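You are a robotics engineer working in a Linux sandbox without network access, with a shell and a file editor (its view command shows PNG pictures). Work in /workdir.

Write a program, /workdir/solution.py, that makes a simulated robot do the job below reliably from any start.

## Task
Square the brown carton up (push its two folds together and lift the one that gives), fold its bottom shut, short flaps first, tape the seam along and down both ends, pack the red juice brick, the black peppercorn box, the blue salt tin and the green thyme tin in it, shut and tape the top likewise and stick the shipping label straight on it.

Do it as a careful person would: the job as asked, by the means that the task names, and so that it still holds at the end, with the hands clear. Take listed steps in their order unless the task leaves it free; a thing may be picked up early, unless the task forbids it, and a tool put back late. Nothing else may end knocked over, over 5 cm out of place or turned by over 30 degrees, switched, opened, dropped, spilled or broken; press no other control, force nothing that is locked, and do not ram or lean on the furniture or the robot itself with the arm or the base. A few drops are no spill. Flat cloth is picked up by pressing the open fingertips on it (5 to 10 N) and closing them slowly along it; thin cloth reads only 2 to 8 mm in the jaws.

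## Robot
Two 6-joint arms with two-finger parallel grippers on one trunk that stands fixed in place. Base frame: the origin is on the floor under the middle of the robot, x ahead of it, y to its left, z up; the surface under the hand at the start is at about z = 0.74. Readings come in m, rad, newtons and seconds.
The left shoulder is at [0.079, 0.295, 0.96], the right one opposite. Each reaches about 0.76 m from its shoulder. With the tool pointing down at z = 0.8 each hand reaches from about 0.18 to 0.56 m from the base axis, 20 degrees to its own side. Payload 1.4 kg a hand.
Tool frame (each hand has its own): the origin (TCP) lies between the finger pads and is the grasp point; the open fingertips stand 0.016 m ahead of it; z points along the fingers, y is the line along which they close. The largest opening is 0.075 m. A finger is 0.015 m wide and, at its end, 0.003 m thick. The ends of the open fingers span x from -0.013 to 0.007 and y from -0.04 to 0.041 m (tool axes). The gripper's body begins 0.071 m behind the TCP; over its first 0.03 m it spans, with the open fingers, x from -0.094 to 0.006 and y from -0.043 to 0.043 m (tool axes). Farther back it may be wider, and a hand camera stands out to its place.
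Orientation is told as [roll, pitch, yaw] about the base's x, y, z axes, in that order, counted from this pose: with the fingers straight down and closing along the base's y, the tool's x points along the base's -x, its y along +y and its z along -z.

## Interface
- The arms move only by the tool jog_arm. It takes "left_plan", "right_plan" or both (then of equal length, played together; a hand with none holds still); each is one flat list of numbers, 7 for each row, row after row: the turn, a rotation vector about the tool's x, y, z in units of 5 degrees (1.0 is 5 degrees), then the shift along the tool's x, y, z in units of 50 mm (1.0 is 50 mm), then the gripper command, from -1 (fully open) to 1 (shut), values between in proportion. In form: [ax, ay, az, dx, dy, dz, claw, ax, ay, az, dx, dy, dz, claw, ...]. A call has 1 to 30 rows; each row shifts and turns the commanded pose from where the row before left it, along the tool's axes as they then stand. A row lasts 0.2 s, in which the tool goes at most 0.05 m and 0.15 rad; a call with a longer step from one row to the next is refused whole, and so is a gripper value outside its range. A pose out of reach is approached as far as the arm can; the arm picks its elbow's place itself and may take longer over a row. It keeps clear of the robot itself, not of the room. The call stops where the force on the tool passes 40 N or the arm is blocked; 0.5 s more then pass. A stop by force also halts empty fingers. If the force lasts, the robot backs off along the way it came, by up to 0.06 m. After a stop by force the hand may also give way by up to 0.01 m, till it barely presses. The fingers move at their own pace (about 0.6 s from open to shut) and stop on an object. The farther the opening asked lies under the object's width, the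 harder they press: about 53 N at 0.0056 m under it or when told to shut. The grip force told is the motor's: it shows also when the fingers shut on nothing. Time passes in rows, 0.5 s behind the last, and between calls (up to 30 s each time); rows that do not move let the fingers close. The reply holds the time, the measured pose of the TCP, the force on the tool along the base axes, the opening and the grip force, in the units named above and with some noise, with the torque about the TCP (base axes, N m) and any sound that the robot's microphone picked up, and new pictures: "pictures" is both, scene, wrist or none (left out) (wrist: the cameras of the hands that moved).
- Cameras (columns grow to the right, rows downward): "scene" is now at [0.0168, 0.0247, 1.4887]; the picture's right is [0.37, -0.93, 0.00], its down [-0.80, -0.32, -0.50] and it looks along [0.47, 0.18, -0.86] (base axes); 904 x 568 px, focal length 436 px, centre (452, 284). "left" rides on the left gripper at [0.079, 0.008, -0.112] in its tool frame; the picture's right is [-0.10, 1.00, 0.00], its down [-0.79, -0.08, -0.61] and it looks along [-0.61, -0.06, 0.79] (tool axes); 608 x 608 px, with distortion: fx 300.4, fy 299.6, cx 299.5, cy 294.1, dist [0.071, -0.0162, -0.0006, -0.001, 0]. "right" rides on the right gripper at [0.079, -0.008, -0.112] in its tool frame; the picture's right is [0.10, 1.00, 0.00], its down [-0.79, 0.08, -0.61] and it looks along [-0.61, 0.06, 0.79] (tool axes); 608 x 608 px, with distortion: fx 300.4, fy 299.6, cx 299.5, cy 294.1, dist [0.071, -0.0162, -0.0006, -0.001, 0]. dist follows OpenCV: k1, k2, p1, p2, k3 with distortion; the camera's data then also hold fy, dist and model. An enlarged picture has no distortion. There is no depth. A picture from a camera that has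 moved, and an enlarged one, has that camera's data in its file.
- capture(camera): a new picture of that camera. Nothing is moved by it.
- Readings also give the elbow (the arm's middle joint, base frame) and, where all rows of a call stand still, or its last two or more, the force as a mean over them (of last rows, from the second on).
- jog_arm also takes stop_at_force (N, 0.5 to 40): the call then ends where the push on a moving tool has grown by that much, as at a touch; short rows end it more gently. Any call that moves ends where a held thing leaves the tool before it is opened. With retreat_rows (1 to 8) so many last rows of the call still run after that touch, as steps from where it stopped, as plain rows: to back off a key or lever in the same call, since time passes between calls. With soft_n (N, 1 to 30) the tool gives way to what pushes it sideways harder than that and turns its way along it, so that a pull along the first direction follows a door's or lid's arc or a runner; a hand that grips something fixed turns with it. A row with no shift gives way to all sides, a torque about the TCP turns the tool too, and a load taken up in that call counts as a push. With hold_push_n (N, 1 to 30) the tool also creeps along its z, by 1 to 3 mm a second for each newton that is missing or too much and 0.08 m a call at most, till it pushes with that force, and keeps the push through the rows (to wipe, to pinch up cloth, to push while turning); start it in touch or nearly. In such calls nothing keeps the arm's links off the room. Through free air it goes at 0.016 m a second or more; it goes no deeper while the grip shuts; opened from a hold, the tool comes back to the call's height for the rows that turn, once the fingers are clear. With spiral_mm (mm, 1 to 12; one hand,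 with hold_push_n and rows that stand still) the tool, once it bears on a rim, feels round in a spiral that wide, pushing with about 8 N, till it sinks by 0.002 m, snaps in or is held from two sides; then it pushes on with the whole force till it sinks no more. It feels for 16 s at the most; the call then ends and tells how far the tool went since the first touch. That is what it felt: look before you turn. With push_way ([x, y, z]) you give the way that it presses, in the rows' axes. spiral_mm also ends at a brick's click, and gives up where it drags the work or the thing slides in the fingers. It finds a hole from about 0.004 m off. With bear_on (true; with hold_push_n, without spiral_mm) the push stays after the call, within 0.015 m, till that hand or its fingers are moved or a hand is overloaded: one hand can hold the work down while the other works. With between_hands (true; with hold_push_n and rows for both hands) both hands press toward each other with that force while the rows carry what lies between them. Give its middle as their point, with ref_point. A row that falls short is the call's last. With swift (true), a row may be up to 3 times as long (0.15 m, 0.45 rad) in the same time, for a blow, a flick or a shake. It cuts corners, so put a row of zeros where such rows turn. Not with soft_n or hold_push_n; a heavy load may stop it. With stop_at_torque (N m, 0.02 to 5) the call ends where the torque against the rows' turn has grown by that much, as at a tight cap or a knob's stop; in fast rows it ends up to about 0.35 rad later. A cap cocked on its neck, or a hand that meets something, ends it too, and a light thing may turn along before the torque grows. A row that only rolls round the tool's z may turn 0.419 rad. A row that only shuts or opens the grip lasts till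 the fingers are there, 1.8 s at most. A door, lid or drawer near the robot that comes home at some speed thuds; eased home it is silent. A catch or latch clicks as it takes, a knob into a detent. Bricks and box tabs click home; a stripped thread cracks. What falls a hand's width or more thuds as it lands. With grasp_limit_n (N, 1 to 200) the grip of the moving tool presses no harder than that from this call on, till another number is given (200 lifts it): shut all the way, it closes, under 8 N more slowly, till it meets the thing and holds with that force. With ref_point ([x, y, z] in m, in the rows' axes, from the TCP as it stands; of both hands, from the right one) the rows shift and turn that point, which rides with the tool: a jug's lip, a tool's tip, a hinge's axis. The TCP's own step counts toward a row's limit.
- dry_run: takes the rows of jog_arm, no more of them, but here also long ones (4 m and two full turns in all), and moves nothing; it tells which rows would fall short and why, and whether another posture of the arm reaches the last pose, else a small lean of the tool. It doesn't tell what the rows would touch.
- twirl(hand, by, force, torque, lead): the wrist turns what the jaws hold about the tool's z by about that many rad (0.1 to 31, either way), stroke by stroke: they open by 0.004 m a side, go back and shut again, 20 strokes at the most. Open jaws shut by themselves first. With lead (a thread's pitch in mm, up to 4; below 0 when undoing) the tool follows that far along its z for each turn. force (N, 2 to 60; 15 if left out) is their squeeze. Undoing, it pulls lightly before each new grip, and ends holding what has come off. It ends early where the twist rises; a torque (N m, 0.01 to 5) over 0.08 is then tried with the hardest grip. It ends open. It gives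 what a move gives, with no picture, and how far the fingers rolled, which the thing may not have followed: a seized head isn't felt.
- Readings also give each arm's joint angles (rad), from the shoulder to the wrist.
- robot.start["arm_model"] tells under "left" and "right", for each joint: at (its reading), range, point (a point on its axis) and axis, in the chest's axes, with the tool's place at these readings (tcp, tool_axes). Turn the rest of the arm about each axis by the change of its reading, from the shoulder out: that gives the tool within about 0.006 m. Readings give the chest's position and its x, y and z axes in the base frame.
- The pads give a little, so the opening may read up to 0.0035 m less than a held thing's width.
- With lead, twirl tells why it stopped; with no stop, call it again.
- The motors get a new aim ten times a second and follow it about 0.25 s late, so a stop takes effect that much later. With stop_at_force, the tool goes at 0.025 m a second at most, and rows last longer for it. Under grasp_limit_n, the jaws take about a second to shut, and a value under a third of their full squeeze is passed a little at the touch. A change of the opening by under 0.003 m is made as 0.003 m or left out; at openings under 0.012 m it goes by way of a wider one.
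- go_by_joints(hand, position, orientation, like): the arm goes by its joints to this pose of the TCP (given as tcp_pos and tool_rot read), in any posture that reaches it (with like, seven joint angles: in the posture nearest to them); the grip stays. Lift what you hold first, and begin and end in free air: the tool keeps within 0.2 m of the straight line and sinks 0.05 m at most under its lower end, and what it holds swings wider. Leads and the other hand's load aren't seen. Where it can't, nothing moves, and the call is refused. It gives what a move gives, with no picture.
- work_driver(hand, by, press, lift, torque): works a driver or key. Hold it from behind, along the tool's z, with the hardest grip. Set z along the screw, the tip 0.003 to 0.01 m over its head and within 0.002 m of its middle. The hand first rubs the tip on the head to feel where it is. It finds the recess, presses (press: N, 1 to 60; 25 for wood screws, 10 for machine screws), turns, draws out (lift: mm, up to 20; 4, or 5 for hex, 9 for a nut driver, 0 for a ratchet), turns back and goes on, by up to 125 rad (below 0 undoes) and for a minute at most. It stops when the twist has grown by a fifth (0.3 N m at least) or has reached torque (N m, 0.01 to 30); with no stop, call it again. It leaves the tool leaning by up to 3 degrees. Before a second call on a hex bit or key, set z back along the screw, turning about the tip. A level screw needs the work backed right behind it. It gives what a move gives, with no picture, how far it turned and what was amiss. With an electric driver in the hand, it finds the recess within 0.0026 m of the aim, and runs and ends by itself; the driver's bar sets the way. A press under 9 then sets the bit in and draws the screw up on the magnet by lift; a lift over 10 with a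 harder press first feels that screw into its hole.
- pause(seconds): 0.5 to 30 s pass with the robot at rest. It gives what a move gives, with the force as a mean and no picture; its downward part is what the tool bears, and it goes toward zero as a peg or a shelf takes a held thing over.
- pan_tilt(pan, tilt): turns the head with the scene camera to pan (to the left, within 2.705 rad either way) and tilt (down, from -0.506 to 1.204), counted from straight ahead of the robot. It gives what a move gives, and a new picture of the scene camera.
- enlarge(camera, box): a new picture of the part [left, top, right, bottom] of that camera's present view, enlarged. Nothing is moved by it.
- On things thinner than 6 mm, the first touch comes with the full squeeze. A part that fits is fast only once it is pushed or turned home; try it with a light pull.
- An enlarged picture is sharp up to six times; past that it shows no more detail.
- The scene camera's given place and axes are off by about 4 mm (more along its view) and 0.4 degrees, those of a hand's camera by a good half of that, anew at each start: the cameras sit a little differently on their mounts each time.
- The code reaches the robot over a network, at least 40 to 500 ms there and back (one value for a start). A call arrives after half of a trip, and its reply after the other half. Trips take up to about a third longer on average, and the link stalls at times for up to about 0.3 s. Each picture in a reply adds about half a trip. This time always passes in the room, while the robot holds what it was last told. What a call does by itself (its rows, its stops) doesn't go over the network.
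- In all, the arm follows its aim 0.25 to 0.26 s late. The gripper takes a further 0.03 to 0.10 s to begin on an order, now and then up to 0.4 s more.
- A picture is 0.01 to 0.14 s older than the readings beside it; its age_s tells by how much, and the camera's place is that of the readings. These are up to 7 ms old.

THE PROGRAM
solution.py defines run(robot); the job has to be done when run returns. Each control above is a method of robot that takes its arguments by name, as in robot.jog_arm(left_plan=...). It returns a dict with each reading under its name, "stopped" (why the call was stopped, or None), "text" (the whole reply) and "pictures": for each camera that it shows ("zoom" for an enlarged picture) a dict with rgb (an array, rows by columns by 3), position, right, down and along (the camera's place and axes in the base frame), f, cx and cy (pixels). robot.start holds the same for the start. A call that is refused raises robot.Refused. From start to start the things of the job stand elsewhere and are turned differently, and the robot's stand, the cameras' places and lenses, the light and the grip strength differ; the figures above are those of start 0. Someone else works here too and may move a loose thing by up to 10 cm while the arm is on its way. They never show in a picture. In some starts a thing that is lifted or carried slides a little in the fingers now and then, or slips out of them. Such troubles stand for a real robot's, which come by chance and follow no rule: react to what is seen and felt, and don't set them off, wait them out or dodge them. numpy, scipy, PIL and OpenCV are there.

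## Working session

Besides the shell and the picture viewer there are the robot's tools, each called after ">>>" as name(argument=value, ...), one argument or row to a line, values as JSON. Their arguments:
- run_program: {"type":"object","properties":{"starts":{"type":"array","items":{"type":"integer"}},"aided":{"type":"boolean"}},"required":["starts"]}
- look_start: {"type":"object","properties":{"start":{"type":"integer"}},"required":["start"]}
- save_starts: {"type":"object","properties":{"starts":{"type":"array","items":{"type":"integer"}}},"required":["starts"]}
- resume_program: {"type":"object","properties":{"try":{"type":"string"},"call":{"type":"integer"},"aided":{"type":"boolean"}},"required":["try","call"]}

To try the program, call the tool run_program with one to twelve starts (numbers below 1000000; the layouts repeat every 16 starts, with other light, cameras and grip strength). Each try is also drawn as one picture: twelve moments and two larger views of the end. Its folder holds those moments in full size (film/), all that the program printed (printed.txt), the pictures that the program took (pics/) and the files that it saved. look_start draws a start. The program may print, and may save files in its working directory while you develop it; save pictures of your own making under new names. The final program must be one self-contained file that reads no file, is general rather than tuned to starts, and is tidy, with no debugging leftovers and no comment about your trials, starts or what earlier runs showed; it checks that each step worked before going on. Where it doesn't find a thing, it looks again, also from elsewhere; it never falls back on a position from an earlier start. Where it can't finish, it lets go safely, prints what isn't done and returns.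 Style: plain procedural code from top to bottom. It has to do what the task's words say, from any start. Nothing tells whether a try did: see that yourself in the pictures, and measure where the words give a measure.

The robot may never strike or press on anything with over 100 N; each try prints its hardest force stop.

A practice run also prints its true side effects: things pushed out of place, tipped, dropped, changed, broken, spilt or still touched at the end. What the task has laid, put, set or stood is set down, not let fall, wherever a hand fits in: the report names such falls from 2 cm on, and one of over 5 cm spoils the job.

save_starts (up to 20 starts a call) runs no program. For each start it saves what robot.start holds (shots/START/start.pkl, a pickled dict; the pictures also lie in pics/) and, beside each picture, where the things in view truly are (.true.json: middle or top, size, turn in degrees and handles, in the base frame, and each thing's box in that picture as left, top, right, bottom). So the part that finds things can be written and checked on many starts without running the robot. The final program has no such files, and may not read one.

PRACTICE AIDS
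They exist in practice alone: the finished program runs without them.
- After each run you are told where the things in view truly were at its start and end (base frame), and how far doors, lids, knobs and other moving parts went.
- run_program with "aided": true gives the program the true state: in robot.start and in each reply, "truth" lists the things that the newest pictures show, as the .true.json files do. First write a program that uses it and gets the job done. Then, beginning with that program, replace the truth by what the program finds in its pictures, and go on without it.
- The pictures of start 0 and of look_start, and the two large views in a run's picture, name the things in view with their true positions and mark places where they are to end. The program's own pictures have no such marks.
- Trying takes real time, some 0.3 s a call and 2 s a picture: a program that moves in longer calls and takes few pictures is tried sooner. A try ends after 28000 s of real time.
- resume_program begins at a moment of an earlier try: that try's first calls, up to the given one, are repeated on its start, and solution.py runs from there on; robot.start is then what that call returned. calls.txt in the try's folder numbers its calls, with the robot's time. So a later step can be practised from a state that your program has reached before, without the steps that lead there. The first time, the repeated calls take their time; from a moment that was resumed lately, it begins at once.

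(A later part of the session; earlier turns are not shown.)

```bash
cd /workdir && cat see1.py gun0.py
```

```text
# ---- seeing
LENGTH, WIDTH, HEIGHT, FLAP, BOARD = 0.21, 0.15, 0.106, 0.0755, 0.0035
CORNERS = np.array(list(itertools.product((-1, 1), repeat=3)), float)
def panels(K, skew=np.pi / 2, flaps=np.zeros((2, 4))):
    """The carton's boards as boxes: 4 walls (front, left, back, right), their bottom flaps, their top flaps."""
    d = V(-np.cos(skew), np.sin(skew), 0) * WIDTH / 2
    ring = [-X * LENGTH / 2 - d, X * LENGTH / 2 - d, X * LENGTH / 2 + d, -X * LENGTH / 2 + d]
    walls, lids = [], [[], []]
    for i in range(4):
        p, q = ring[i], ring[(i + 1) % 4]; u = unit(q - p); out = np.cross(u, Z); mid = (p + q + out * BOARD) / 2; h = HEIGHT / 2 - 0.004 * (i % 2)
        walls.append(box(K @ frame(axes(out, u), mid), norm(q - p), 2 * h, BOARD))
        for end, up in enumerate((-Z, Z)):
            v = np.cos(flaps[end][i]) * up - np.sin(flaps[end][i]) * out
            lids[end].append(box(K @ frame(axes(np.cross(u, v), u), mid + up * h + v * FLAP / 2), norm(q - p) - 0.006, FLAP, BOARD))
    return walls + lids[0] + lids[1]
def picture(p):
    """A picture freed of distortion, with its camera's frame and matrix."""
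    M = np.array([[p['f'], 0, p['cx']], [0, p.get('fy', p['f']), p['cy']], [0, 0, 1]]); rgb = np.asarray(p['rgb'], np.uint8)
    if 'dist' in p: rgb = cv2.undistort(rgb, M, np.array(p['dist'], float))
    R = Rotation.from_matrix(np.column_stack([p['right'], p['down'], p['along']])).as_matrix()
    return {'rgb': rgb.astype(np.float32), 'T': frame(R, p['position']), 'M': M, 'hidden': np.zeros(rgb.shape[:2], np.uint8)}
def pixel(pic, P, T=None):
    p = at(inv(pic['T'] if T is None else T), P) @ pic['M'].T
    return p[..., :2] / np.maximum(p[..., 2:], 1e-3)
def sight(pic, uv):
    uv = np.asarray(uv, float)
    return np.concatenate([uv, np.ones(uv.shape[:-1] + (1,))], -1) @ np.linalg.inv(pic['M']).T @ pic['T'][:3, :3].T
def on_level(pic, uv, z):
    d = sight(pic, uv); o = pic['T'][:3, 3]
    return o + d * ((z - o[2]) / d[..., 2])[..., None]
def sample(image, uv, border=0):
    uv = np.asarray(uv, np.float32); flat = uv.reshape(len(uv), -1, 2)
    return cv2.remap(image, flat[..., 0], flat[..., 1], cv2.INTER_LINEAR, borderValue=border).reshape(uv.shape[:-1] + image.shape[2:])
def paint(pic, boxes):
    mask = np.zeros(pic['hidden'].shape, np.uint8)
    for T, half in boxes: cv2.fillConvexPoly(mask, cv2.convexHull(np.clip(pixel(pic, at(T, CORNERS * half)) * 8, -1e5, 1e5).astype(np.int32)), 1, shift=3)
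    return mask
def brown(pic):
    if 'brown' not in pic:
        c = cv2.GaussianBlur(pic['rgb'], (0, 0), 0.8)
        pic['brown'] = (c[..., 0] - c[..., 2]) / (c.sum(-1) + 30)
    return pic['brown']
def outline(pic, boxes, step=5):
    """Points on the boxes' common outline: whose they are, where on it, and the outward direction in the picture."""
    whose, local, normal, uv = [], [], [], []
    for k, (T, half) in enumerate(boxes):
        c = pixel(pic, at(T, CORNERS * half)); ring = cv2.convexHull(c.astype(np.float32), returnPoints=False)[:, 0]
        for i, j in zip(ring, np.roll(ring, -1)):
            n = min(int(norm(c[j] - c[i]) / step), 150)
            if n < 2: continue
            p = (CORNERS[i] + (CORNERS[j] - CORNERS[i]) * ((np.arange(n) + 0.5) / n)[:, None]) * half
            whose += [k] * n; local.append(p); uv.append(pixel(pic, at(T, p))); normal += [unit((c[j] - c[i])[::-1] * (1, -1))] * n
    whose, local, normal, uv = np.array(whose), np.vstack(local), np.array(normal), np.vstack(uv)
    mask = paint(pic, boxes).astype(np.float32)
    free = (sample(mask, uv + 2 * normal) + sample(mask, uv + 6 * normal) < 0.3) & (sample(mask, uv - 4 * normal) > 0.5)
    return whose[free], local[free], normal[free], uv[free]
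def edges(pic, image, uv, normal, reach):
    """Where, along each normal, the image steps down; and whether it does."""
    w = max(2, reach // 4); t = np.arange(-reach - w, reach + w + 1.0)
    lines = uv[:, None] + t[:, None] * normal[:, None]
    run = np.cumsum(sample(image, lines), 1)
    fall = (2 * run[:, w:-w] - run[:, :-2 * w] - run[:, 2 * w:]) / w
    i = (fall * np.exp(-0.3 * (t[w:-w] / reach) ** 2))[:, 1:-1].argmax(1) + 1; k = np.arange(len(uv))
    a, b, c = fall[k, i - 1], fall[k, i], fall[k, i + 1]
    off = t[w + i] + 0.5 + np.clip(0.5 * (a - c) / np.minimum(a - 2 * b + c, -1e-6), -1, 1)
    return off, b, sample(pic['hidden'].astype(np.float32), lines, 1).max(1) < 0.5
def solve(misfit, x, spread, scale, times=4):
    """Robust least squares with a pull toward zero; spread is each unknown's likely size."""
    for _ in range(times):
        r = misfit(x); J = np.column_stack([misfit(x + 1e-3 * s * e) - r for s, e in zip(spread, np.eye(len(x)))]) / 1e-3
        w = 1 / (1 + (r / scale) ** 2) ** 2 / scale ** 2
        H = J.T @ (J * w[:, None]) + np.eye(len(x))
        x = x - spread * np.linalg.solve(H, J.T @ (w * r) + x / spread)
    return x, H
def fit_outline(pics, shape, x, spread, reaches=(24, 12, 6, 4), camera=lambda x, pic: pic['T']):
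    """Fit the unknowns x so that the outline of the boxes shape(x) lies on the edges of the brown in the pictures."""
    for reach in reaches:
        seen, boxes, count = [], shape(x), 0
        for pic in pics:
            view = dict(pic, T=camera(x, pic)); whose, local, normal, uv = outline(view, boxes)
            if not len(uv): continue
            off, fall, clear = edges(view, brown(pic), uv, normal, reach); ok = clear & (fall > 0.035); count += clear.sum()
            seen.append((pic, whose[ok], local[ok], normal[ok], dot(uv[ok], normal[ok]) + off[ok]))
        def misfit(x):
            T = np.array([b[0] for b in shape(x)])
            return np.concatenate([dot(pixel(pic, (T[k, :3, :3] @ p[..., None])[..., 0] + T[k, :3, 3], camera(x, pic)), n) - goal for pic, k, p, n, goal in seen])
        x, H = solve(misfit, x, spread, reach / 2.5)
    return x, (np.abs(misfit(x)) < 1.5).sum() / max(count, 1), H, misfit(x)
def flat_frame(x, y, turn, skew=2 * D):
    """The frame of the carton lying on its front wall, from that wall's middle and the heading of its top."""
    R = np.column_stack([level(turn + np.pi / 2), Z, level(turn)])
    return frame(R, V(x, y, TABLE + BOARD) + R @ V(-np.cos(skew), np.sin(skew), 0) * WIDTH / 2)
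def hide(pic, P, r):
    """Mark what these balls hide."""
    p = at(inv(pic['T']), P); ring = np.stack([np.cos(np.arange(12) * 30 * D), np.sin(np.arange(12) * 30 * D)], -1)
    for c, radius in zip(p, r):
        if c[2] < 0.3 * norm(c) or norm(c) < 1.05 * radius: continue
        rim = (c + ring @ axes(c, Y)[:, :2].T * radius / np.sqrt(1 - radius ** 2 / dot(c, c))) @ pic['M'].T
        if rim[:, 2].min() > 0.002: cv2.fillConvexPoly(pic['hidden'], (rim[:, :2] / rim[:, 2:]).astype(np.int32), 1)
ARM_SPREAD = np.r_[V(1, 1, 1, 2.5, 2.5, 2.5) * D, [0.07] * 6, [0.6 * D] * 3, [0.006] * 3, [0.25 * D] * 3, [0.002] * 3]
def camera_frame(p): return frame(Rotation.from_matrix(np.column_stack([p['right'], p['down'], p['along']])).as_matrix(), p['position'])
def view(camera, p):
    """A picture with its camera's corrected place, and what the robot itself hides in it."""
    pic = picture(p); pic['told'] = pic['T']
    if camera == 'scene': pic['T'] = pic['T'] @ nudge(S['head'])
    else:
        pic['q'], pic['mount'] = joints(camera), inv(reading(camera)) @ pic['T']
        pic['T'] = pose(camera) @ pic['mount'] @ nudge(S['fix'][camera][18:])
        pic['hidden'][max(0, int(p['cy'] + 0.42 * p['f'])):] = 1
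    for hand in HANDS:
        P, r = balls(hand, joints(hand), opening(hand)); n = 24 if hand == camera else None
        hide(pic, P[:n], r[:n] + (0.003 if hand == camera else 0.008))
    for T, half in S['things']['plate']: pic['hidden'] |= paint(pic, [(shifted(T, 0.05 * T[:3, 0] * 2), half * V(0.38, 1, 1))]) if camera == 'scene' else 0
    pic['hidden'][:5] = pic['hidden'][-5:] = pic['hidden'][:, :5] = pic['hidden'][:, -5:] = 1
    return pic
def look(camera): return view(camera, call('capture', camera=camera)['pictures'][camera])
def calibrate(hand, boxes, middle, count=14):
    """Learn where the arm truly stands, from pictures of the flat carton that its camera takes in many postures."""
    mount = S['mount'][hand]
    Q = S['rng'].uniform(LOW + V(0.9, 0.9, 0.6, 0.1, 0.15, 0.1), HIGH - V(0.9, 0.6, 0.3, 0.1, 0.15, 0.1), (200000, 6))
    T = fk(hand, Q) @ mount; v = middle - T[:, :3, 3]; d = norm(v); v = unit(v)
    Q = Q[(d > 0.27) & (d < 0.42) & (dot(v, T[:, :3, 2]) > np.cos(22 * D)) & (v[:, 2] < -0.6) & (dot(v, T[:, :3, 1]) < 0.1)]
    Q = Q[gap(hand, Q) > 0.06]; stops, pics = [Q[0]], []
    while len(stops) < count: stops.append(Q[np.min([norm((Q - q) * V(2, 2, 2, 1, 1, 0.7)) for q in stops], 0).argmax()])
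    while stops:
        travel(hand, stops.pop(np.argmin([norm(q - S['aim'][hand]) for q in stops])), 0.075, room=0.05); pics.append(look(hand))
    camera = lambda x, pic: links(hand, pic['q'], x)[0] @ mount @ nudge(x[18:])
    S['fix'][hand], share = fit_outline(pics, lambda x: boxes, np.zeros(24), ARM_SPREAD, (40, 24, 12, 6, 4), camera)[:2]
    P('calibrated', hand, share, np.round(S['fix'][hand][:6] / D, 1), np.round(S['fix'][hand][12:18], 3))
def park(hand): travel(hand, PARK + V(0.3 if hand == 'left' else -0.3, 0, 0, 0, 0, 0))
GUN_BALLS = np.array([(0.0345 + 0.027 * np.cos(a), 0.0075 + 0.027 * np.sin(a), 0, 0.035) for a in np.arange(6) * 60 * D] + [(0.1415, -0.0505, z, 0.013) for z in (-0.018, 0, 0.018)]
                     + [(0.128, -0.028, z, 0.007) for z in (-0.02, 0, 0.02)] + [(0.1, -0.025, -0.022, 0.012)] + [(x, -0.017, 0, 0.018) for x in (-0.14, -0.11, -0.08, -0.05)])
ROLLER = V(0.1415, -0.0505, 0)
def carry(hand, T, b): S['held'][hand] = None if b is None else np.column_stack([at(T, b[:, :3]), b[:, 3]])
def prepare(robot):
    begin(robot); truth(); st = restore()
    S['top'] = box(place(0.68, 0.06, 0), 0.7, 0.95, 0)
    if st: return st
    S['head'] = np.zeros(6); S['mount'] = {h: inv(reading(h)) @ camera_frame(robot.start['pictures'][h]) for h in HANDS}
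    for h in HANDS: park(h)
    call('pan_tilt', pan=0, tilt=1.0); true_things()
    c = TR['brown carton']; K = flat_frame(*c['centre'][:2], (c['yaw'] + 90) * D); F = true_frame('shipping label'); f = at(F, 0, 0.026, -0.038)
    S['things']['label feeder'] = [box(frame(F[:3, :3], f), 0.12, 0.118, 0.075)]
    S['things']['walls'] = [box(frame(np.eye(3), (0.5, f[1] + 0.235 + 0.15, 1)), 3, 0.3, 2), box(frame(np.eye(3), (f[0] + 0.126 + 0.15, f[1] - 0.3, 0.87)), 0.3, 0.36, 0.28)]
    for h in HANDS: calibrate(h, panels(K, 2 * D), K[:3, 3]); park(h)
    true_things(); mark('calibrated')
    return 'calibrated'
# ---- the tape gun
def gun_boxes(G): return [box(shifted(G, G[:3, :3] @ middle), *size) for middle, size in (((0.0345, 0.0075, 0), (0.11, 0.11, 0.058)), ((0.12, -0.03, 0), (0.07, 0.065, 0.058)), ((-0.09, -0.017, 0), (0.13, 0.024, 0.034)))]
def set_gun(G): S['gun'] = G; S['things']['gun'] = gun_boxes(G)
def gun_at(x, y, turn): return frame(rz(turn), V(x, y, TABLE + 0.029))
def gun_grip(taping):
    """The hand's pose in the gun's frame; for taping, the camera is on the roller's side."""
    z = V(np.sin(15 * D * taping), 0, -np.cos(15 * D * taping))
    return frame(axes(z, X if taping else -X), V(-0.05, -0.017, 0) + z * 0.018)
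def take_gun(taping):
    S['grip'] = grip = gun_grip(taping); T = S['gun'] @ grip
    travel('right', shifted(T, 0.07 * Z), 0.06); go('right', T); servo('right', T); jaws('right', 0)
    if not 0.015 < opening('right') < 0.028: raise Failed('the gun is not in the hand')
    del S['things']['gun']; carry('right', inv(grip), GUN_BALLS); S['load']['right'] = 3.8 * Z, at(inv(grip), 0.02, -0.005, 0)
    go('right', shifted(T, 0.08 * Z))
    gun('lifted')  # dev
def put_gun(G):
    T = G @ S['grip']; travel('right', shifted(T, 0.08 * Z), speed=0.15); go('right', shifted(T, 0.01 * Z)); servo('right', shifted(T, 0.004 * Z))
    S['load']['right'] = None; go('right', T, speed=0.05); jaws('right', 0.06); carry('right', None, None); set_gun(G); go('right', shifted(T, 0.08 * Z))
    gun('put')  # dev
def gun(tag):  # dev
    g=truth().get('red tape gun');G=pose('right')@inv(S['grip']);E=inv(G)
    P('   gun',tag,g and g['centre'],'off',(np.round(at(E,g['centre'])*1e3),g['yaw'],g['tilt']) if g else None,'| model',round(heading(G[:3,0])/D),round(np.arccos(G[2,2])/D),'beta',round(np.arcsin(G[2,1])/D),'roller',np.round(at(G,ROLLER),3),'F',np.round(felt('right',at(inv(S['grip']),ROLLER)),1),'o',opening('right'))
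```

```bash
cd /workdir && cat job1.py
```

```text
# ---- the carton
def carton_boxes(): return panels(S['K'], S['skew'], S['flaps'])
def set_carton(K, skew, flaps):
    S.update(K=K, skew=skew, flaps=np.array(flaps, float)); S['things']['carton'] = carton_boxes()
def stages(states):
    """The carton's boards, each with a frame for every one of these states."""
    return [(np.array([b[0] for b in same]), same[0][1]) for same in zip(*[panels(*state) for state in states])]
def resting(K, skew, flaps):
    """The carton's frame, moved up or down till its lowest corner is on the table."""
    return shifted(K, (TABLE - min(at(T, CORNERS * half)[:, 2].min() for T, half in panels(K, skew, flaps))) * Z)
def sheet():
    """The frame of the lying carton's front wall: x toward the top flaps, y toward the left fold."""
    K = S['K']; p = at(K, V(np.cos(S['skew']), -np.sin(S['skew']), 0) * WIDTH / 2)
    return frame(rz(heading(K[:3, 2])), V(p[0], p[1], TABLE))
def scene(point, half=None):
    """A picture from the head, turned to the point; with half, enlarged to that many metres round it."""
    pic = look('scene')
    if half is None: return pic
    u = pixel(pic, point); r = half * pic['M'][0, 0] / norm(point - pic['T'][:3, 3]); h, w = pic['hidden'].shape; r = V(r * w / h, r)
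    u = np.clip(u, r, V(w, h) - r)
    return view('scene', call('enlarge', camera='scene', box=[int(a) for a in np.r_[u - r, u + r]])['pictures']['zoom'])
def measure(skew=3 * D, flaps=8 * D, place=0.02, turn=10 * D):
    """Look at the carton where it rests, and fit its place, skew and flaps, each within about that much of what is expected."""
    K, was = S['K'], S['flaps']; pics = [scene(K[:3, 3], 0.2)]
    lying = abs(K[2, 1]) > 0.7
    def state(x):
        a, f = S['skew'] + x[3], was + x[4:].reshape(2, 4); T = frame(rz(x[2]) @ K[:3, :3], K[:3, 3] + V(x[0], x[1], 0))
        if lying: T[2, 3] = TABLE + BOARD + np.sin(a) * WIDTH / 2
        return T, a, f
    spread = np.r_[place, place, turn, skew, np.broadcast_to(flaps, (2, 4)).ravel()]
    fits = [fit_outline(pics, lambda x: panels(*state(x)), V(0, 0, 0, s * skew, *[0] * 8), spread, (48, 32, 16, 8, 5)) for s in (0, -1, 1)]
    x, share = max(fits, key=lambda f: f[1])[:2]
    set_carton(*state(x))
    report('measured %.2f' % share, pics[0])  # dev
    return share
def notch(angle, dip, toward, camera, x=0.0, width=0.032):
    """The pose in which the open fingertips straddle the lying carton's right fold when its walls stand at this angle."""
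    dip = np.clip(angle + 22 * D, dip * D, 68 * D); T = tool(90 - dip / D, toward, camera, 0 * Z); a = max(angle, dip)
    fold = V(x, -LENGTH / 2 - WIDTH * np.cos(angle) - BOARD * np.sin(angle), BOARD + WIDTH * np.sin(angle) - BOARD * np.cos(angle))
    deep = min(width * np.cos(dip) / np.sin(a), (fold[2] + 0.002) / np.sin(dip))
    return shifted(T, fold + deep * V(0, np.cos(a), -np.sin(a)) + np.sign(T[2, 1]) * T[:3, 1] * width / 2)
def lying(C, skew): return flat_frame(*C[:2, 3], heading(C[:3, 0]), skew)
def bend_walls(angle):
    """Push the two folds together, and press the walls on over to this angle, from which they spring back."""
    C = sheet(); A = C[:3, :3]; skew = S['skew']; turn = 100 * D; angles = np.linspace(min(skew, 90 * D), turn, int(max(turn - skew, 0) / (13 * D)) + 2); rest = angle - 44 * D
    lean = lambda a: max(3, a / D - 50); y = LENGTH / 2 + 0.004
    stops = ways(lambda t, x: [tool(lean(skew), t, -90, x, y + 0.011 + z * np.tan(lean(skew) * D), z) for z in (0.06, 0)] + [tool(lean(a), t, -90, x, y, 0.001) for a in angles] + [tool(lean(turn), t, -90, x, y + 0.1, 0.12)],
                 (-90, -75, -105, -60), (0, -0.015, -0.03))
    folds = ways(lambda *way: [shifted(notch(skew, *way), V(0, -0.045, 0.04))] + [notch(a, *way) for a in [skew, *angles, *np.linspace(turn + 6 * D, angle, 4), angle - 15 * D, angle - 30 * D, rest]],
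                 (42, 48, 54, 60), (90, 80, 100, 70, 110), (90, -90))
    def plan(shift):
        G = shifted(C, A @ shift); frames = np.array([C, C] + [G] * (len(angles) + 1))
        yield G, min([clearance(panels(lying(G, a), a)) for a in (skew, 60 * D, turn, angle)] + [inside(at(G, CORNERS * V(0.06, 0.105, 0)))]) / 0.015
        yield pick('left', frames, stops, 0.015, width=0, touch=['table', 'carton'], skip=['arm'], carton=stages([(lying(T, a), a) for T, a in zip(frames, [skew, skew, *angles, turn])]))
        yield pick('right', np.array([*frames] + [G] * 6), folds, 0.015, width=0.032, touch=['table'], skip=['carton', 'arm'])
    shifts = [V(x, y, 0) for x in (0, -0.03, -0.06, 0.03) for y in np.arange(-0.13, 0.02, 0.026)]
    shift, rating = search(lambda s: (r for _, r in plan(s)), shifts, norm(np.array(shifts)))
    G, (above, down, *stop, away), (near, first, *arc) = [p for p, _ in plan(shift)]; P('shift', shift)
    def squeeze(L, R, force, weight, speed=0.08):
        across = L[:3, 3] - R[:3, 3]; F = force * unit(across)
        play({'left': bear('left', L, -F * V(1, 1, 0) - weight * Z), 'right': bear('right', R, F)}, speed)
        loc(G, round(force, 1))  # dev
        return dot(tip('left') - tip('right') - across, unit(across))
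    travel('left', above, 0); go('left', shifted(down, 0.009 * Z)); push('left', down, -4 * Z)
    travel('right', near, 0.032); go('right', shifted(first, -0.03 * A[:, 1]), first, speed=0.06)
    squeeze(shifted(stop[0], -A @ shift), first, 4, 3, 0.03); loose, more = squeeze(stop[0], arc[0], 5, 3, 0.05), 0
    for L, R, a in zip(stop[1:], arc[1:], angles[1:]):
        while squeeze(L, R, min(13, 30 * norm(L[:3, 3] - R[:3, 3]) / np.sin(a)) + more, 3) - loose > 0.003 + 0.012 * np.sin(a):
            more += 2.5
            if more > 8: raise Failed('the walls do not give')
        more = max(0, more - 2.5)
    arc = arc[len(stop):]
    play({'left': bear('left', stop[-1], -2 * A[:, 1]), 'right': bear('right', arc[0], A @ V(0, 2.5, -12))}, 0.08)
    loc(G, 'down')  # dev
    go('left', shifted(stop[-1], A @ V(0, 0.02, 0.02)), away)
    loc(G, 'left off')  # dev
    for T, f in zip(arc[1:], (11, 10, 10, 4, 2, 0)):
        push('right', T, A @ V(0, 0.2, -1) * f)
        loc(G, np.round(at(inv(G), T[:3, 3]), 3))  # dev
    go('right', shifted(arc[-1], A @ V(0, -0.06, 0.05)))
    set_carton(lying(G, rest), rest, S['flaps'])
def pinch(half, side, slant, along, flip):
    """A pose in a flap's frame with the jaws on its corner, slanted from along the hinge toward the hinge."""
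    z = V(-side * np.cos(slant * D), -np.sin(slant * D), 0)
    return frame(axes(z, np.cross(z, Z) * flip), V(side * (half - 0.018 - along), FLAP / 2 - 0.018, 0) + 0.012 * z)
def upper_end(K): return int(K[2, 2] > 0)
def carry_ways(goal, end, n=7):
    """The carton's way to this frame, and the best pinch of each hand on each flap of one end."""
    K = S['K']; skew, flaps = S['skew'], S['flaps']; boards = panels(np.eye(4), skew, flaps); under = K[2, 2] * (1 - 2 * end) > 0.7
    path = [K] + [shifted(resting(between(K, goal, t), skew, flaps), 0.02 * Z) for t in np.linspace(0, 1, n)] + [goal]
    room = min([clearance(panels(T, skew, flaps)) for T in path[1::2]] + [inside(at(goal, CORNERS * V(0.065, 0.04, 0.03)))]) / 0.02
    frames = np.array([K] + path + [goal]); slants = (-39, -36, -42) if under else (45, 60, 30, 75, 15, 90, 0, 105, -15)
    for k in range(4 + 4 * end, 8 + 4 * end):
        F, half = boards[k]; shape = turned(flaps, end, {(k + 1) % 4: 45 * D, (k - 1) % 4: 45 * D}) if under else flaps
        moving = stages([(T, skew, shape) for T in frames])
        def way(side, *rest):
            T = shifted(pinch(half[0], side, *rest), V(side * 0.008, -0.023, 0) * under); back = shifted(T, V(side * 0.04, -0.015, 0) if under else -0.05 * T[:3, 2])
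            return F @ np.array([back] + [T] * len(path) + [back])
        options = ways(way, (1, -1), slants, (0, 0.025, 0.05)[:1 if under else 3], (1, -1))
        for hand in HANDS:
            poses, rating = pick(hand, frames, options, 0.006 if under else 0.012, width=0.03, skip=['arm'], touch=['carton'] * int(under), tips=8, carton=moving[:k] + moving[k + 1:])
            yield min(room, rating) - 0.1 * (flaps[end, k % 4] > -20 * D), hand, k, poses
def move_carton(goals, prices, end):
    """Pinch a flap of one end, and carry the carton to one of these frames."""
    goal, rating = search(lambda G: [max(w[0] for w in carry_ways(G, end))], goals, prices)
    rating, hand, k, (near, grip, *way, down, off) = max(carry_ways(goal, end), key=lambda w: w[0])
    P('move', hand, k, np.round(goal[:3, 3], 3), heading(goal[:3, 0]) / D, rating)  # dev
    travel(hand, near, 0.03 if grip[2, 3] < TABLE + 0.04 else 0.04)
    if abs(S['K'][2, 2]) > 0.7 and upper_end(S['K']) != end:
        helper = OTHER[hand]; (above, hold), _ = top_hold(helper, seam(S['K']), [near, grip], (0, 0.03, -0.03))
        travel(helper, above, 0.05); go(helper, hold); push(helper, hold, -12 * Z); F = 5 * unit((grip - near)[:3, 3] * V(1, 1, 0))
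        servo(hand, between(near, grip, 0.25))
        play({hand: bear(hand, grip, F), helper: bear(helper, hold, -0.6 * F - 12 * Z)}, 0.04); servo(hand, grip); jaws(hand, 0)
        loc(np.eye(4), 'pinched')  # dev
        play({hand: bear(hand, grip), helper: bear(helper, hold, -12 * Z)}); lift_off(helper, hold); park(helper)
    else: go(hand, grip, speed=0.06); servo(hand, grip); jaws(hand, 0)
    loc(np.eye(4), 'pinched')  # dev
    for T in way:
        go(hand, T)
        loc(np.eye(4), 'carry')  # dev
    go(hand, down, speed=0.05); servo(hand, down); jaws(hand, 0.03)
    loc(np.eye(4), 'down')  # dev
    go(hand, off, speed=0.06); set_carton(goal, S['skew'], S['flaps'])
    return hand
def standing(x, y, turn, end):
    """The frame of the carton standing with this end up."""
    return resting(frame(rz(turn) @ rx(np.pi * (1 - end)), V(x, y, 1)), S['skew'], S['flaps'])
def hinge(K, i):
    """The frame at the middle of an upper flap's hinge: x inward, z up."""
    T, half = panels(K, S['skew'])[i]
    return frame(rz(heading(-T[:3, 2])), T[:3, 3] + half[1] * Z)
def on_flap(angle, pitch, roll, camera, side, r, width):
    """The pose, in a hinge's frame, in which the outer finger's pad bears on the flap at this angle; the fingers lean inward by pitch, along the hinge by roll."""
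    R = ry(-pitch * D) @ rx(roll * D) @ aim_axes(0, 0, camera * D)
    return frame(R, r * V(np.sin(angle), 0, np.cos(angle)) + BOARD / 2 * V(-np.cos(angle), 0, np.sin(angle)) + side * Y + np.sign(R[0, 1]) * R[:, 1] * width / 2)
def turned(flaps, end, angles):
    flaps = flaps.copy()
    for i, a in angles.items(): flaps[end, i] = a
    return flaps
def sweep(hand, K, i, states, width, r, pitches, rolls, sides, other=None, away=V(-0.04, 0, 0.07)):
    """The best way for this hand's outer pad to follow an upper flap through these states of the flaps, and its rating."""
    angles = [f[upper_end(K), i] for f in states]
    def way(pitch, roll, side, camera):
        T = [on_flap(a, p, roll, camera, side, r, width) for a, p in zip(angles, np.linspace(*pitch, len(angles)))]
        return [shifted(T[0], V(-0.03, 0, 0.015))] + T + [shifted(T[-1], away)]
    moving = stages([(K, S['skew'], f) for f in [states[0], *states, states[-1]]])
    return pick(hand, hinge(K, i), ways(way, pitches, rolls, sides, (90, -90)), 0.008, width=width, touch=['carton'], tips=12, skip=['arm'] * (other is None), carton=moving,
                other=None if other is None else ik(OTHER[hand], other)[0])
def sides(K, flaps): return sorted(flaps, key=lambda i: -hinge(K, i)[1, 3])
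def states(flaps, end, which, *rows): return [turned(flaps, end, dict(zip(which, np.array(row) * D))) for row in rows]
def follow(K, jobs, steps, hold=None):
    """Let each hand lead its flap through these states; a job is the flap, the way, the jaws' opening and the force."""
    end = upper_end(K)
    for k, f in enumerate(steps):
        aims = {}
        for hand, (i, W, width, force) in jobs.items():
            H = hinge(K, i); F = H[:3, :3] @ V(np.cos(f[end, i]), 0, -np.sin(f[end, i])) * min(force, 1 + 2 * k)
            aims[hand] = bear(hand, W[k + 1], F, -np.sign(W[k + 1][:3, 1] @ H[:3, 0]) * Y * width / 2)
            if hold is not None: aims[OTHER[hand]] = bear(OTHER[hand], hold, -F * V(1, 1, 0) - 7 * Z)
        play(aims, 0.07)
        loc(K, 'fold')  # dev
        if max(norm(felt(hand)) for hand in jobs) > 16: raise Failed('a flap is stuck')
def ends(K): return sorted((1, 3), key=lambda i: hinge(K, i)[0, 3])
ROLLS = (0, 15, -15, 30, -30, 45, -45)
def crease_ways(K, flaps):
    end = upper_end(K); near, far = ends(K); side = (2 * end - 1) * 0.09 * (np.pi / 2 - S['skew'])
    steps = [turned(flaps, end, {i: flaps[end, i] + t * (85 * D - flaps[end, i]) for i in (near, far)}) for t in np.linspace(0, 1, 6)]
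    R, rating = sweep('right', K, far, steps, 0.03, 0.058, [(p, q) for p in (15, 0, -15, -30) for q in (15, 0)], ROLLS, [side]); yield R, rating, steps
    L, rating = sweep('left', K, near, steps, 0.03, 0.058, [(p, p) for p in (40, 50, 30)], ROLLS, [side], R[-3:-1]); yield L, rating, steps
def crease_short_flaps():
    """Push both short flaps in at once, which also holds the carton square."""
    K = S['K']; end = upper_end(K); near, far = ends(K); (R, _, steps), (L, _, _) = crease_ways(K, S['flaps'])
    travel('right', R[0], 0.03); travel('left', L[0], 0.03)
    follow(K, {'left': (near, L, 0.03, 5), 'right': (far, R, 0.03, 5)}, steps)
    play({'left': bear('left', L[[-3, -4, -1]]), 'right': bear('right', R[[-3, -4, -1]])}, 0.08)
    set_carton(K, 87 * D, turned(steps[-1], end, {near: 48 * D, far: 48 * D}))
def locking_ways(K, flaps):
    end = upper_end(K); near, far = ends(K); long = sides(K, (0, 2))[0]; a, b = flaps[end, [near, far]] / D
    steps = states(flaps, end, (near, far), (a, b), (65, b + 3), (80, b + 10), (92, 68), (92, 82), (92, 92))
    way = np.sign(hinge(K, far)[:3, 1] @ hinge(K, long)[:3, 0])
    R, rating = sweep('right', K, far, steps, 0.075, 0.067, [(p, 0) for p in (0, -15)], -way * V(20, 25, 15, 10), [way * 0.025], away=0.1 * Z); yield R, rating, steps
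    L, rating = sweep('left', K, near, steps, 0.03, 0.05, [(p, p) for p in (45, 55, 35)], ROLLS, way * V(0.012, 0.022), R[-3:-1]); yield L, rating, steps
    steps = [turned(steps[-1], end, {long: a}) for a in np.linspace(flaps[end, long], 75 * D, 7)]
    L, rating = sweep('left', K, long, steps, 0.035, 0.055, [(p, p) for p in (45, 55, 35, 20)], ROLLS, (0, 0.015, -0.015), R[-2]); yield L, rating, steps
def lock_short_flaps():
    """Hold both short flaps down with the right hand's open fingers, and fold a long flap over them."""
    K = S['K']; end = upper_end(K); near, far = ends(K); long = sides(K, (0, 2))[0]
    (R, _, short), (L, _, _), (M, _, first) = locking_ways(K, S['flaps'])
    travel('right', R[0], 0.075); travel('left', L[0], 0.03); servo('right', shifted(R[1], hinge(K, far)[:3, :3] @ V(-0.008, 0, 0.008)))
    follow(K, {'left': (near, L, 0.03, 5), 'right': (far, R, 0.075, 3)}, short)
    push('right', R[-2], -7 * Z); go('left', L[-1]); set_carton(K, S['skew'], first[0])
    loc(K, 'held')  # dev
    call('capture', camera='right')  # dev
    travel('left', M[0], 0.035); follow(K, {'left': (long, M, 0.035, 5)}, first, R[-2])
    go('right', R[-1]); park('right'); H = hinge(K, long)[:3, :3]
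    push('left', shifted(M[-2], H @ V(0.002, 0, -0.016)), -8 * Z)
    loc(K, 'over')  # dev
    go('left', M[-2], M[-3], M[-1])
    set_carton(K, S['skew'], turned(short[-1], end, {long: 40 * D, near: 86 * D, far: 86 * D}))
def shutting_ways(K, flaps):
    end = upper_end(K); left, right = sides(K, (0, 2))
    steps = [turned(flaps, end, {left: a}) for a in np.linspace(flaps[end, left], 90 * D, 4)]
    L, rating = sweep('left', K, left, steps, 0.02, 0.05, [(p, 10) for p in (25, 10)], (0, 12, -12, 24, -24), (0, -0.02, 0.02, -0.04, 0.04)); yield L, rating, steps
    steps = [turned(steps[-1], end, {right: a}) for a in np.linspace(flaps[end, right], 90 * D, 7)]
    R, rating = sweep('right', K, right, steps, 0.03, 0.052, [(p, p) for p in (45, 55, 35)], ROLLS, (0, 0.015, -0.015, 0.03, -0.03), L[-2]); yield R, rating, steps
def shut_long_flaps():
    """Hold the carton by the long flap that is down, and fold the other."""
    K = S['K']; end = upper_end(K); left, right = sides(K, (0, 2)); (L, _, first), (R, _, second) = shutting_ways(K, S['flaps'])
    travel('left', L[0], 0.02); follow(K, {'left': (left, L, 0.02, 7)}, first); set_carton(K, S['skew'], second[0])
    travel('right', R[0], 0.03); follow(K, {'right': (right, R, 0.03, 6)}, second, L[-2])
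    go('right', R[-3], R[-4], R[-1]); go('left', L[-3], L[-4], L[-1])
    set_carton(K, S['skew'], turned(second[-1], end, {left: 45 * D, right: 45 * D}))
def turn_upright():
    """Lay the carton on its side by one of the flaps that it stands on."""
    K = S['K']; ways_ = list(itertools.product((1, -1), np.arange(-60, 61, 15), (0, -0.03, 0.03), (0, 0.03, -0.03)))
    goals = [resting(frame(rz(turn * D) @ K[:3, :3] @ rx(side * 90 * D), K[:3, 3] + V(x, y, 0)), S['skew'], S['flaps']) for side, turn, x, y in ways_]
    return move_carton(goals, [abs(turn) * 0.004 + 2 * np.hypot(x, y) for _, turn, x, y in ways_], 1)
```

```bash
cd /workdir && cat tape1.py dev.py
```

```text
# ---- taping
END = LENGTH / 2 + BOARD
def seam(K):
    """The frame on the middle of the upper seam: x along it toward the robot, z up."""
    return frame(rz(heading(-np.sign(K[0, 0]) * K[:3, 0])), K[:3, 3] + (HEIGHT / 2 + BOARD) * Z)
def gun_pose(p, tilt):
    """The hand's pose in the seam's frame, with the gun's roller at this place and its handle tilted forward."""
    R = ry(tilt * D) @ np.column_stack([-Z, -X, Y])
    return frame(R, p - R @ ROLLER) @ S['grip']
def roller(H): return at(inv(H) @ pose('right') @ inv(S['grip']), ROLLER)
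def press_roller(H, p, tilt, force, hold):
    """Bring the roller to this place with this force, while the left hand holds the carton against it; gives the force still wanting."""
    F = H[:3, :3] @ force; point = at(inv(S['grip']), ROLLER); aims = {'right': bear('right', H @ gun_pose(p, tilt), F, point)}
    if hold is not None: aims['left'] = bear('left', hold, -0.8 * F * V(1, 1, 0) - 16 * Z)
    r = play(aims, 0.05)
    P('  roller', np.round(roller(H), 3), np.round(p, 3), round(tilt), np.round(force, 1), np.round(H[:3, :3].T @ felt('right', point), 1), 'L', np.round(at(inv(H), tip('left')), 3), re.findall('heard.*', r['text'])); show()  # dev
def wanting(H, error):
    """The force that moves the roller by this much."""
    J = H[:3, :3].T @ jacobian('right', joints('right'), at(inv(S['grip']), ROLLER))[:3]
    return np.linalg.solve(J / STIFF @ J.T, error)
def roll(H, into, step, goal, tilt, hold):
    """Roll along a face of the carton in steps, keeping to the seam's line, till the roller has come as far as goal."""
    start = roller(H); way = unit(step); force = 6 * into + V(0.7, 0, 2) * way; free = 1 - np.abs(into)
    for _ in range(30):
        left = goal - dot(roller(H), way)
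        if left < 0.003: return
        p = roller(H) * V(1, 0, 1) + way * min(left, norm(step)); press_roller(H, p, tilt(p), force, hold)
        if dot(roller(H) - start, into) > 0.02: raise Failed('the roller has run off the carton')
        force = 6 * into + free * np.clip(force + V(0.6, 0.4, 0.6) * wanting(H, free * (p - roller(H))), V(-3, -2, -5), V(3, 2, 5))
    raise Failed('the roller is stuck')
def hover(H, p, tilt, hold, near):
    """Bring the roller to this place through the air."""
    force = 0 * Z
    for _ in range(5):
        press_roller(H, p, tilt, force, hold)
        if (np.abs(p - roller(H)) < near).all(): return force
        force = force + 0.8 * wanting(H, p - roller(H))
    return force
def top_hold(hand, H, other, places):
    """The best way for this hand to press its open fingertips on the shut end, clear of the other arm in these poses."""
    options = ways(lambda x, y, lean, toward, camera: [tool(lean, toward, camera, x, y, z) for z in (0.04, 0)], places, (0, 0.02, -0.02), (15, 20, 8), range(90, 271, 30), (180, 0))
    return pick(hand, H, options, 0.02, width=0.05, touch=['carton'], other=ik(OTHER[hand], np.array(other))[0])
def both_flaps(angle, x, lean, width):
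    """The pose, in the seam's frame, in which the open fingertips bear on both long flaps at this angle."""
    return tool(lean, 180, 180, x, 0, (WIDTH - width) / 2 / np.tan(angle))
def hold_long_flaps(H):
    """Catch both long flaps with the left hand's open fingers, and press them shut."""
    K = S['K']; end = upper_end(K); first = np.clip(S['flaps'][end, [0, 2]].min(), 35 * D, 70 * D); T = H @ both_flaps(first, 0.07, 22, 0.075)
    travel('left', shifted(T, 0.035 * Z), 0.075); servo('left', shifted(T, 0.022 * Z))
    for a, width, force in ((first, 0.075, 2), ((first + 70 * D) / 2, 0.064, 6), (72 * D, 0.05, 10), (90 * D, 0.044, 16)):
        T = H @ both_flaps(a, 0.07, 22, width); push('left', T, -force * Z, widths={'left': width})
        loc(H, round(a / D))  # dev
    if at(inv(H), tip('left'))[2] > 0.008: raise Failed('the long flaps do not shut')
    set_carton(K, S['skew'], turned(S['flaps'], end, {i: 90 * D for i in range(4)}))
    return T
def lift_off(hand, T, away=0.06 * Z): push(hand, T, 0 * Z, 0.1); go(hand, shifted(T, away))
def tape():
    """Roll the gun up the far wall, along the seam and down the near wall, and cut the tape."""
    H = seam(S['K']); A = H[:3, :3]; hold = hold_long_flaps(H); p = V(-END - 0.012, 0, -0.047); upright = lambda p: 3; S['heard'] = ''
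    travel('right', H @ gun_pose(p - 0.035 * X, 3), speed=0.15); servo('right', H @ gun_pose(p - 0.012 * X, 3))
    press_roller(H, p, 3, 6 * X, hold); roll(H, X, 0.008 * Z, -0.014, upright, hold); far = roller(H)[0]; near = far + 2 * END + 0.022
    press_roller(H, roller(H), 3, 0.5 * X + 1.5 * Z, hold); hover(H, V(far, 0, 0.022), 3, hold, V(0.02, 0.02, 0.005))
    force = hover(H, V(far + 0.022, 0, 0.02), 3, hold, V(0.005, 0.006, 0.01)); press_roller(H, V(far + 0.022, 0, 0.011), 3, force * X - 6 * Z, hold)
    if roller(H)[2] < -0.003: raise Failed('the roller has missed the top')
    roll(H, -Z, 0.014 * X, far + 0.06, upright, hold); press_roller(H, roller(H), 3, -8 * Z, None); lift_off('left', hold, A @ V(0.02, 0, 0.06)); park('left')
    roll(H, -Z, 0.014 * X, near - 0.028, lambda p: np.interp(p[0], (-0.04, END - 0.02), (3, 52)), None); top = roller(H)[2]
    (above, hold), _ = top_hold('left', H, [H @ gun_pose(V(near, 0, z), t) for z, t in ((0.012, 52), (-0.055, 52), (-0.055, 30))], (-0.04, -0.02, -0.06))
    travel('left', above, 0.05); go('left', hold); push('left', hold, -16 * Z)
    hover(H, V(near, 0, top), 52, hold, V(0.004, 0.01, 0.01)); hover(H, V(near, 0, top - 0.026), 52, hold, V(0.008, 0.005, 0.005))
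    press_roller(H, V(near - 0.004, 0, top - 0.026), 52, -6 * X, hold); roll(H, -X, -0.009 * Z, 0.063 - top, lambda p: 52, hold); p = roller(H)
    P(S['heard'])  # dev
    whole = 'snap' not in S['heard'] and S['heard'].count('rip') >= 8; S['heard'] = ''
    for tilt in (44, 36, 29, 22):
        press_roller(H, p, tilt, -4 * X, hold)
        if 'snap' in S['heard']: break
    press_roller(H, p + 0.03 * X, tilt, 0 * X, hold); go('right', H @ gun_pose(p + V(0.03, 0, 0.1), tilt)); lift_off('left', hold)
    return whole
def peek(hand, point, way, d=0.22):  # dev
    Q = S['rng'].uniform(LOW + V(0.9, 0.9, 0.6, 0.1, 0.1, 0.1), HIGH - V(0.9, 0.3, 0.3, 0.1, 0.1, 0.1), (300000, 6))
    T = fk(hand, Q) @ S['mount'][hand]; v = point - T[:, :3, 3]; r = norm(v); v = unit(v)
    ok = (abs(r - d) < 0.06) & (dot(v, T[:, :3, 2]) > np.cos(25 * D)) & (dot(v, T[:, :3, 1]) < 0.1); Q, v = Q[ok], v[ok]
    ok = gap(hand, Q) > 0.04; Q, v = Q[ok], v[ok]
    travel(hand, Q[dot(v, unit(way)).argmax()]); zoom(hand, point, 150)
def loc(C,tag):
    show(tag);P('      ',*['%s %s %s'%(h[0],np.round(at(inv(C),tip(h)),3),np.round(C[:3,:3].T@felt(h),1)) for h in HANDS])
def report(tag,pic=None):
    T,h=S['things']['carton'][0]
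    P('  ==',tag,'front wall',np.round(T[:3,3],3),'K',np.round(S['K'][:3,3],3),'long axis %.1f skew %.1f'%(heading(S['K'][:3,0])/D,S['skew']/D),np.round(S['flaps']/D).astype(int).tolist());show()
    if pic is not None:
        im=np.ascontiguousarray(pic['rgb'].astype(np.uint8)[:,:,::-1]);im[pic['hidden']>0,0]=140
        for u in outline(pic,carton_boxes())[3]: cv2.circle(im,tuple(int(a) for a in u),1,(255,255,0),-1)
        cv2.imwrite('fit_%03d.png'%S['n'],im)
```

>>> resume_program(
  try="056_start6",
  call=236,
  aided=true,
)

```text
start 6: the program ran to its end; ended at 563 s after 116 calls; force stops 0; side effects: none; picture: runs/062_start6/film.png
truly, at the start (base frame, m): brown carton middle [0.505, 0.1, 0.742], turned -90.0 degrees; red juice brick middle [0.398, 0.269, 0.758], turned 2.0 degrees; brown carton inside top [0.458, 0.1, 0.818], turned -90.0 degrees; black peppercorn box middle [0.41, 0.37, 0.755], turned 0.0 degrees; blue salt tin middle [0.594, 0.443, 0.76], turned -133.0 degrees; green thyme tin middle [0.488, 0.39, 0.759], turned -179.0 degrees; shipping label middle [0.65, 0.3, 0.815], turned -90.0 degrees; brown carton back bottom flap middle [0.414, -0.05, 0.751], turned to 0.0 degrees (shut 90.0, open 0.0); brown carton front bottom flap middle [0.414, 0.1, 0.742], turned to 0.0 degrees (shut 90.0, open 0.0); brown carton left bottom flap middle [0.418, 0.13, 0.748], turned to 0.0 degrees (shut 90.0, open 0.0); brown carton right bottom flap middle [0.418, -0.08, 0.744], turned to -0.0 degrees (shut 90.0, open 0.0); brown carton back wall middle [0.505, -0.05, 0.751], turned to 178.0 degrees (shut 90.0, open 0.0); brown carton left wall middle [0.505, 0.13, 0.748], turned to 2.0 degrees (shut 90.0, open 0.0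); brown carton back top flap middle [0.596, -0.05, 0.751], turned to 0.0 degrees (shut 90.0, open 0.0); brown carton left top flap middle [0.592, 0.13, 0.748], turned to 0.0 degrees (shut 90.0, open 0.0); brown carton front top flap middle [0.596, 0.1, 0.742], turned to 0.0 degrees (shut 90.0, open 0.0)
truly, at the end (base frame, m): brown carton middle [0.427, -0.096, 0.869], turned -1.0 degrees; red juice brick middle [0.398, 0.269, 0.758], turned 2.0 degrees; brown carton inside top [0.427, -0.019, 0.916], turned -1.0 degrees; black peppercorn box middle [0.41, 0.37, 0.755], turned 0.0 degrees; blue salt tin middle [0.594, 0.443, 0.76], turned -133.0 degrees; green thyme tin middle [0.488, 0.39, 0.759], turned -179.0 degrees; shipping label middle [0.65, 0.3, 0.815], turned -90.0 degrees; brown carton front bottom flap middle [0.427, -0.058, 0.922], turned to 90.2 degrees (shut 90.0, open 0.0); purple shallot pot middle [0.4, -0.47, 0.76], turned 90.0 degrees; brown carton left bottom flap middle [0.362, -0.02, 0.918], turned to 89.9 degrees (shut 90.0, open 0.0); green chives pot middle [0.4, -0.545, 0.76], turned 90.0 degrees; blue thyme pot middle [0.475, -0.47, 0.76], turned 90.0 degrees
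truly, parts that move: brown carton back bottom flap turns from 90 (shut) to 0 (open) degrees: 0 at the start, 0 to 90.3 on the way, 90.2 at the end; brown carton front bottom flap turns from 90 (shut) to 0 (open) degrees: 0 at the start, 0 to 90.3 on the way, 90.2 at the end; brown carton left bottom flap turns from 90 (shut) to 0 (open) degrees: 0 at the start, 0 to 90 on the way, 89.9 at the end; brown carton right bottom flap turns from 90 (shut) to 0 (open) degrees: -0 at the start, -0 to 90 on the way, 89.9 at the end; brown carton back wall turns from 90 (shut) to 0 (open) degrees: 178 at the start, 92.5 to 178 on the way, 92.6 at the end; brown carton left wall turns from 90 (shut) to 0 (open) degrees: 2 at the start, 2 to 87.5 on the way, 87.4 at the end; brown carton back top flap turns from 90 (shut) to 0 (open) degrees: 0 at the start, 0 to 3.5 on the way, 0.7 at the end; brown carton left top flap turns from 90 (shut) to 0 (open) degrees: 0 at the start, -0.2 to 0 on the way, -0.2 at the end
```

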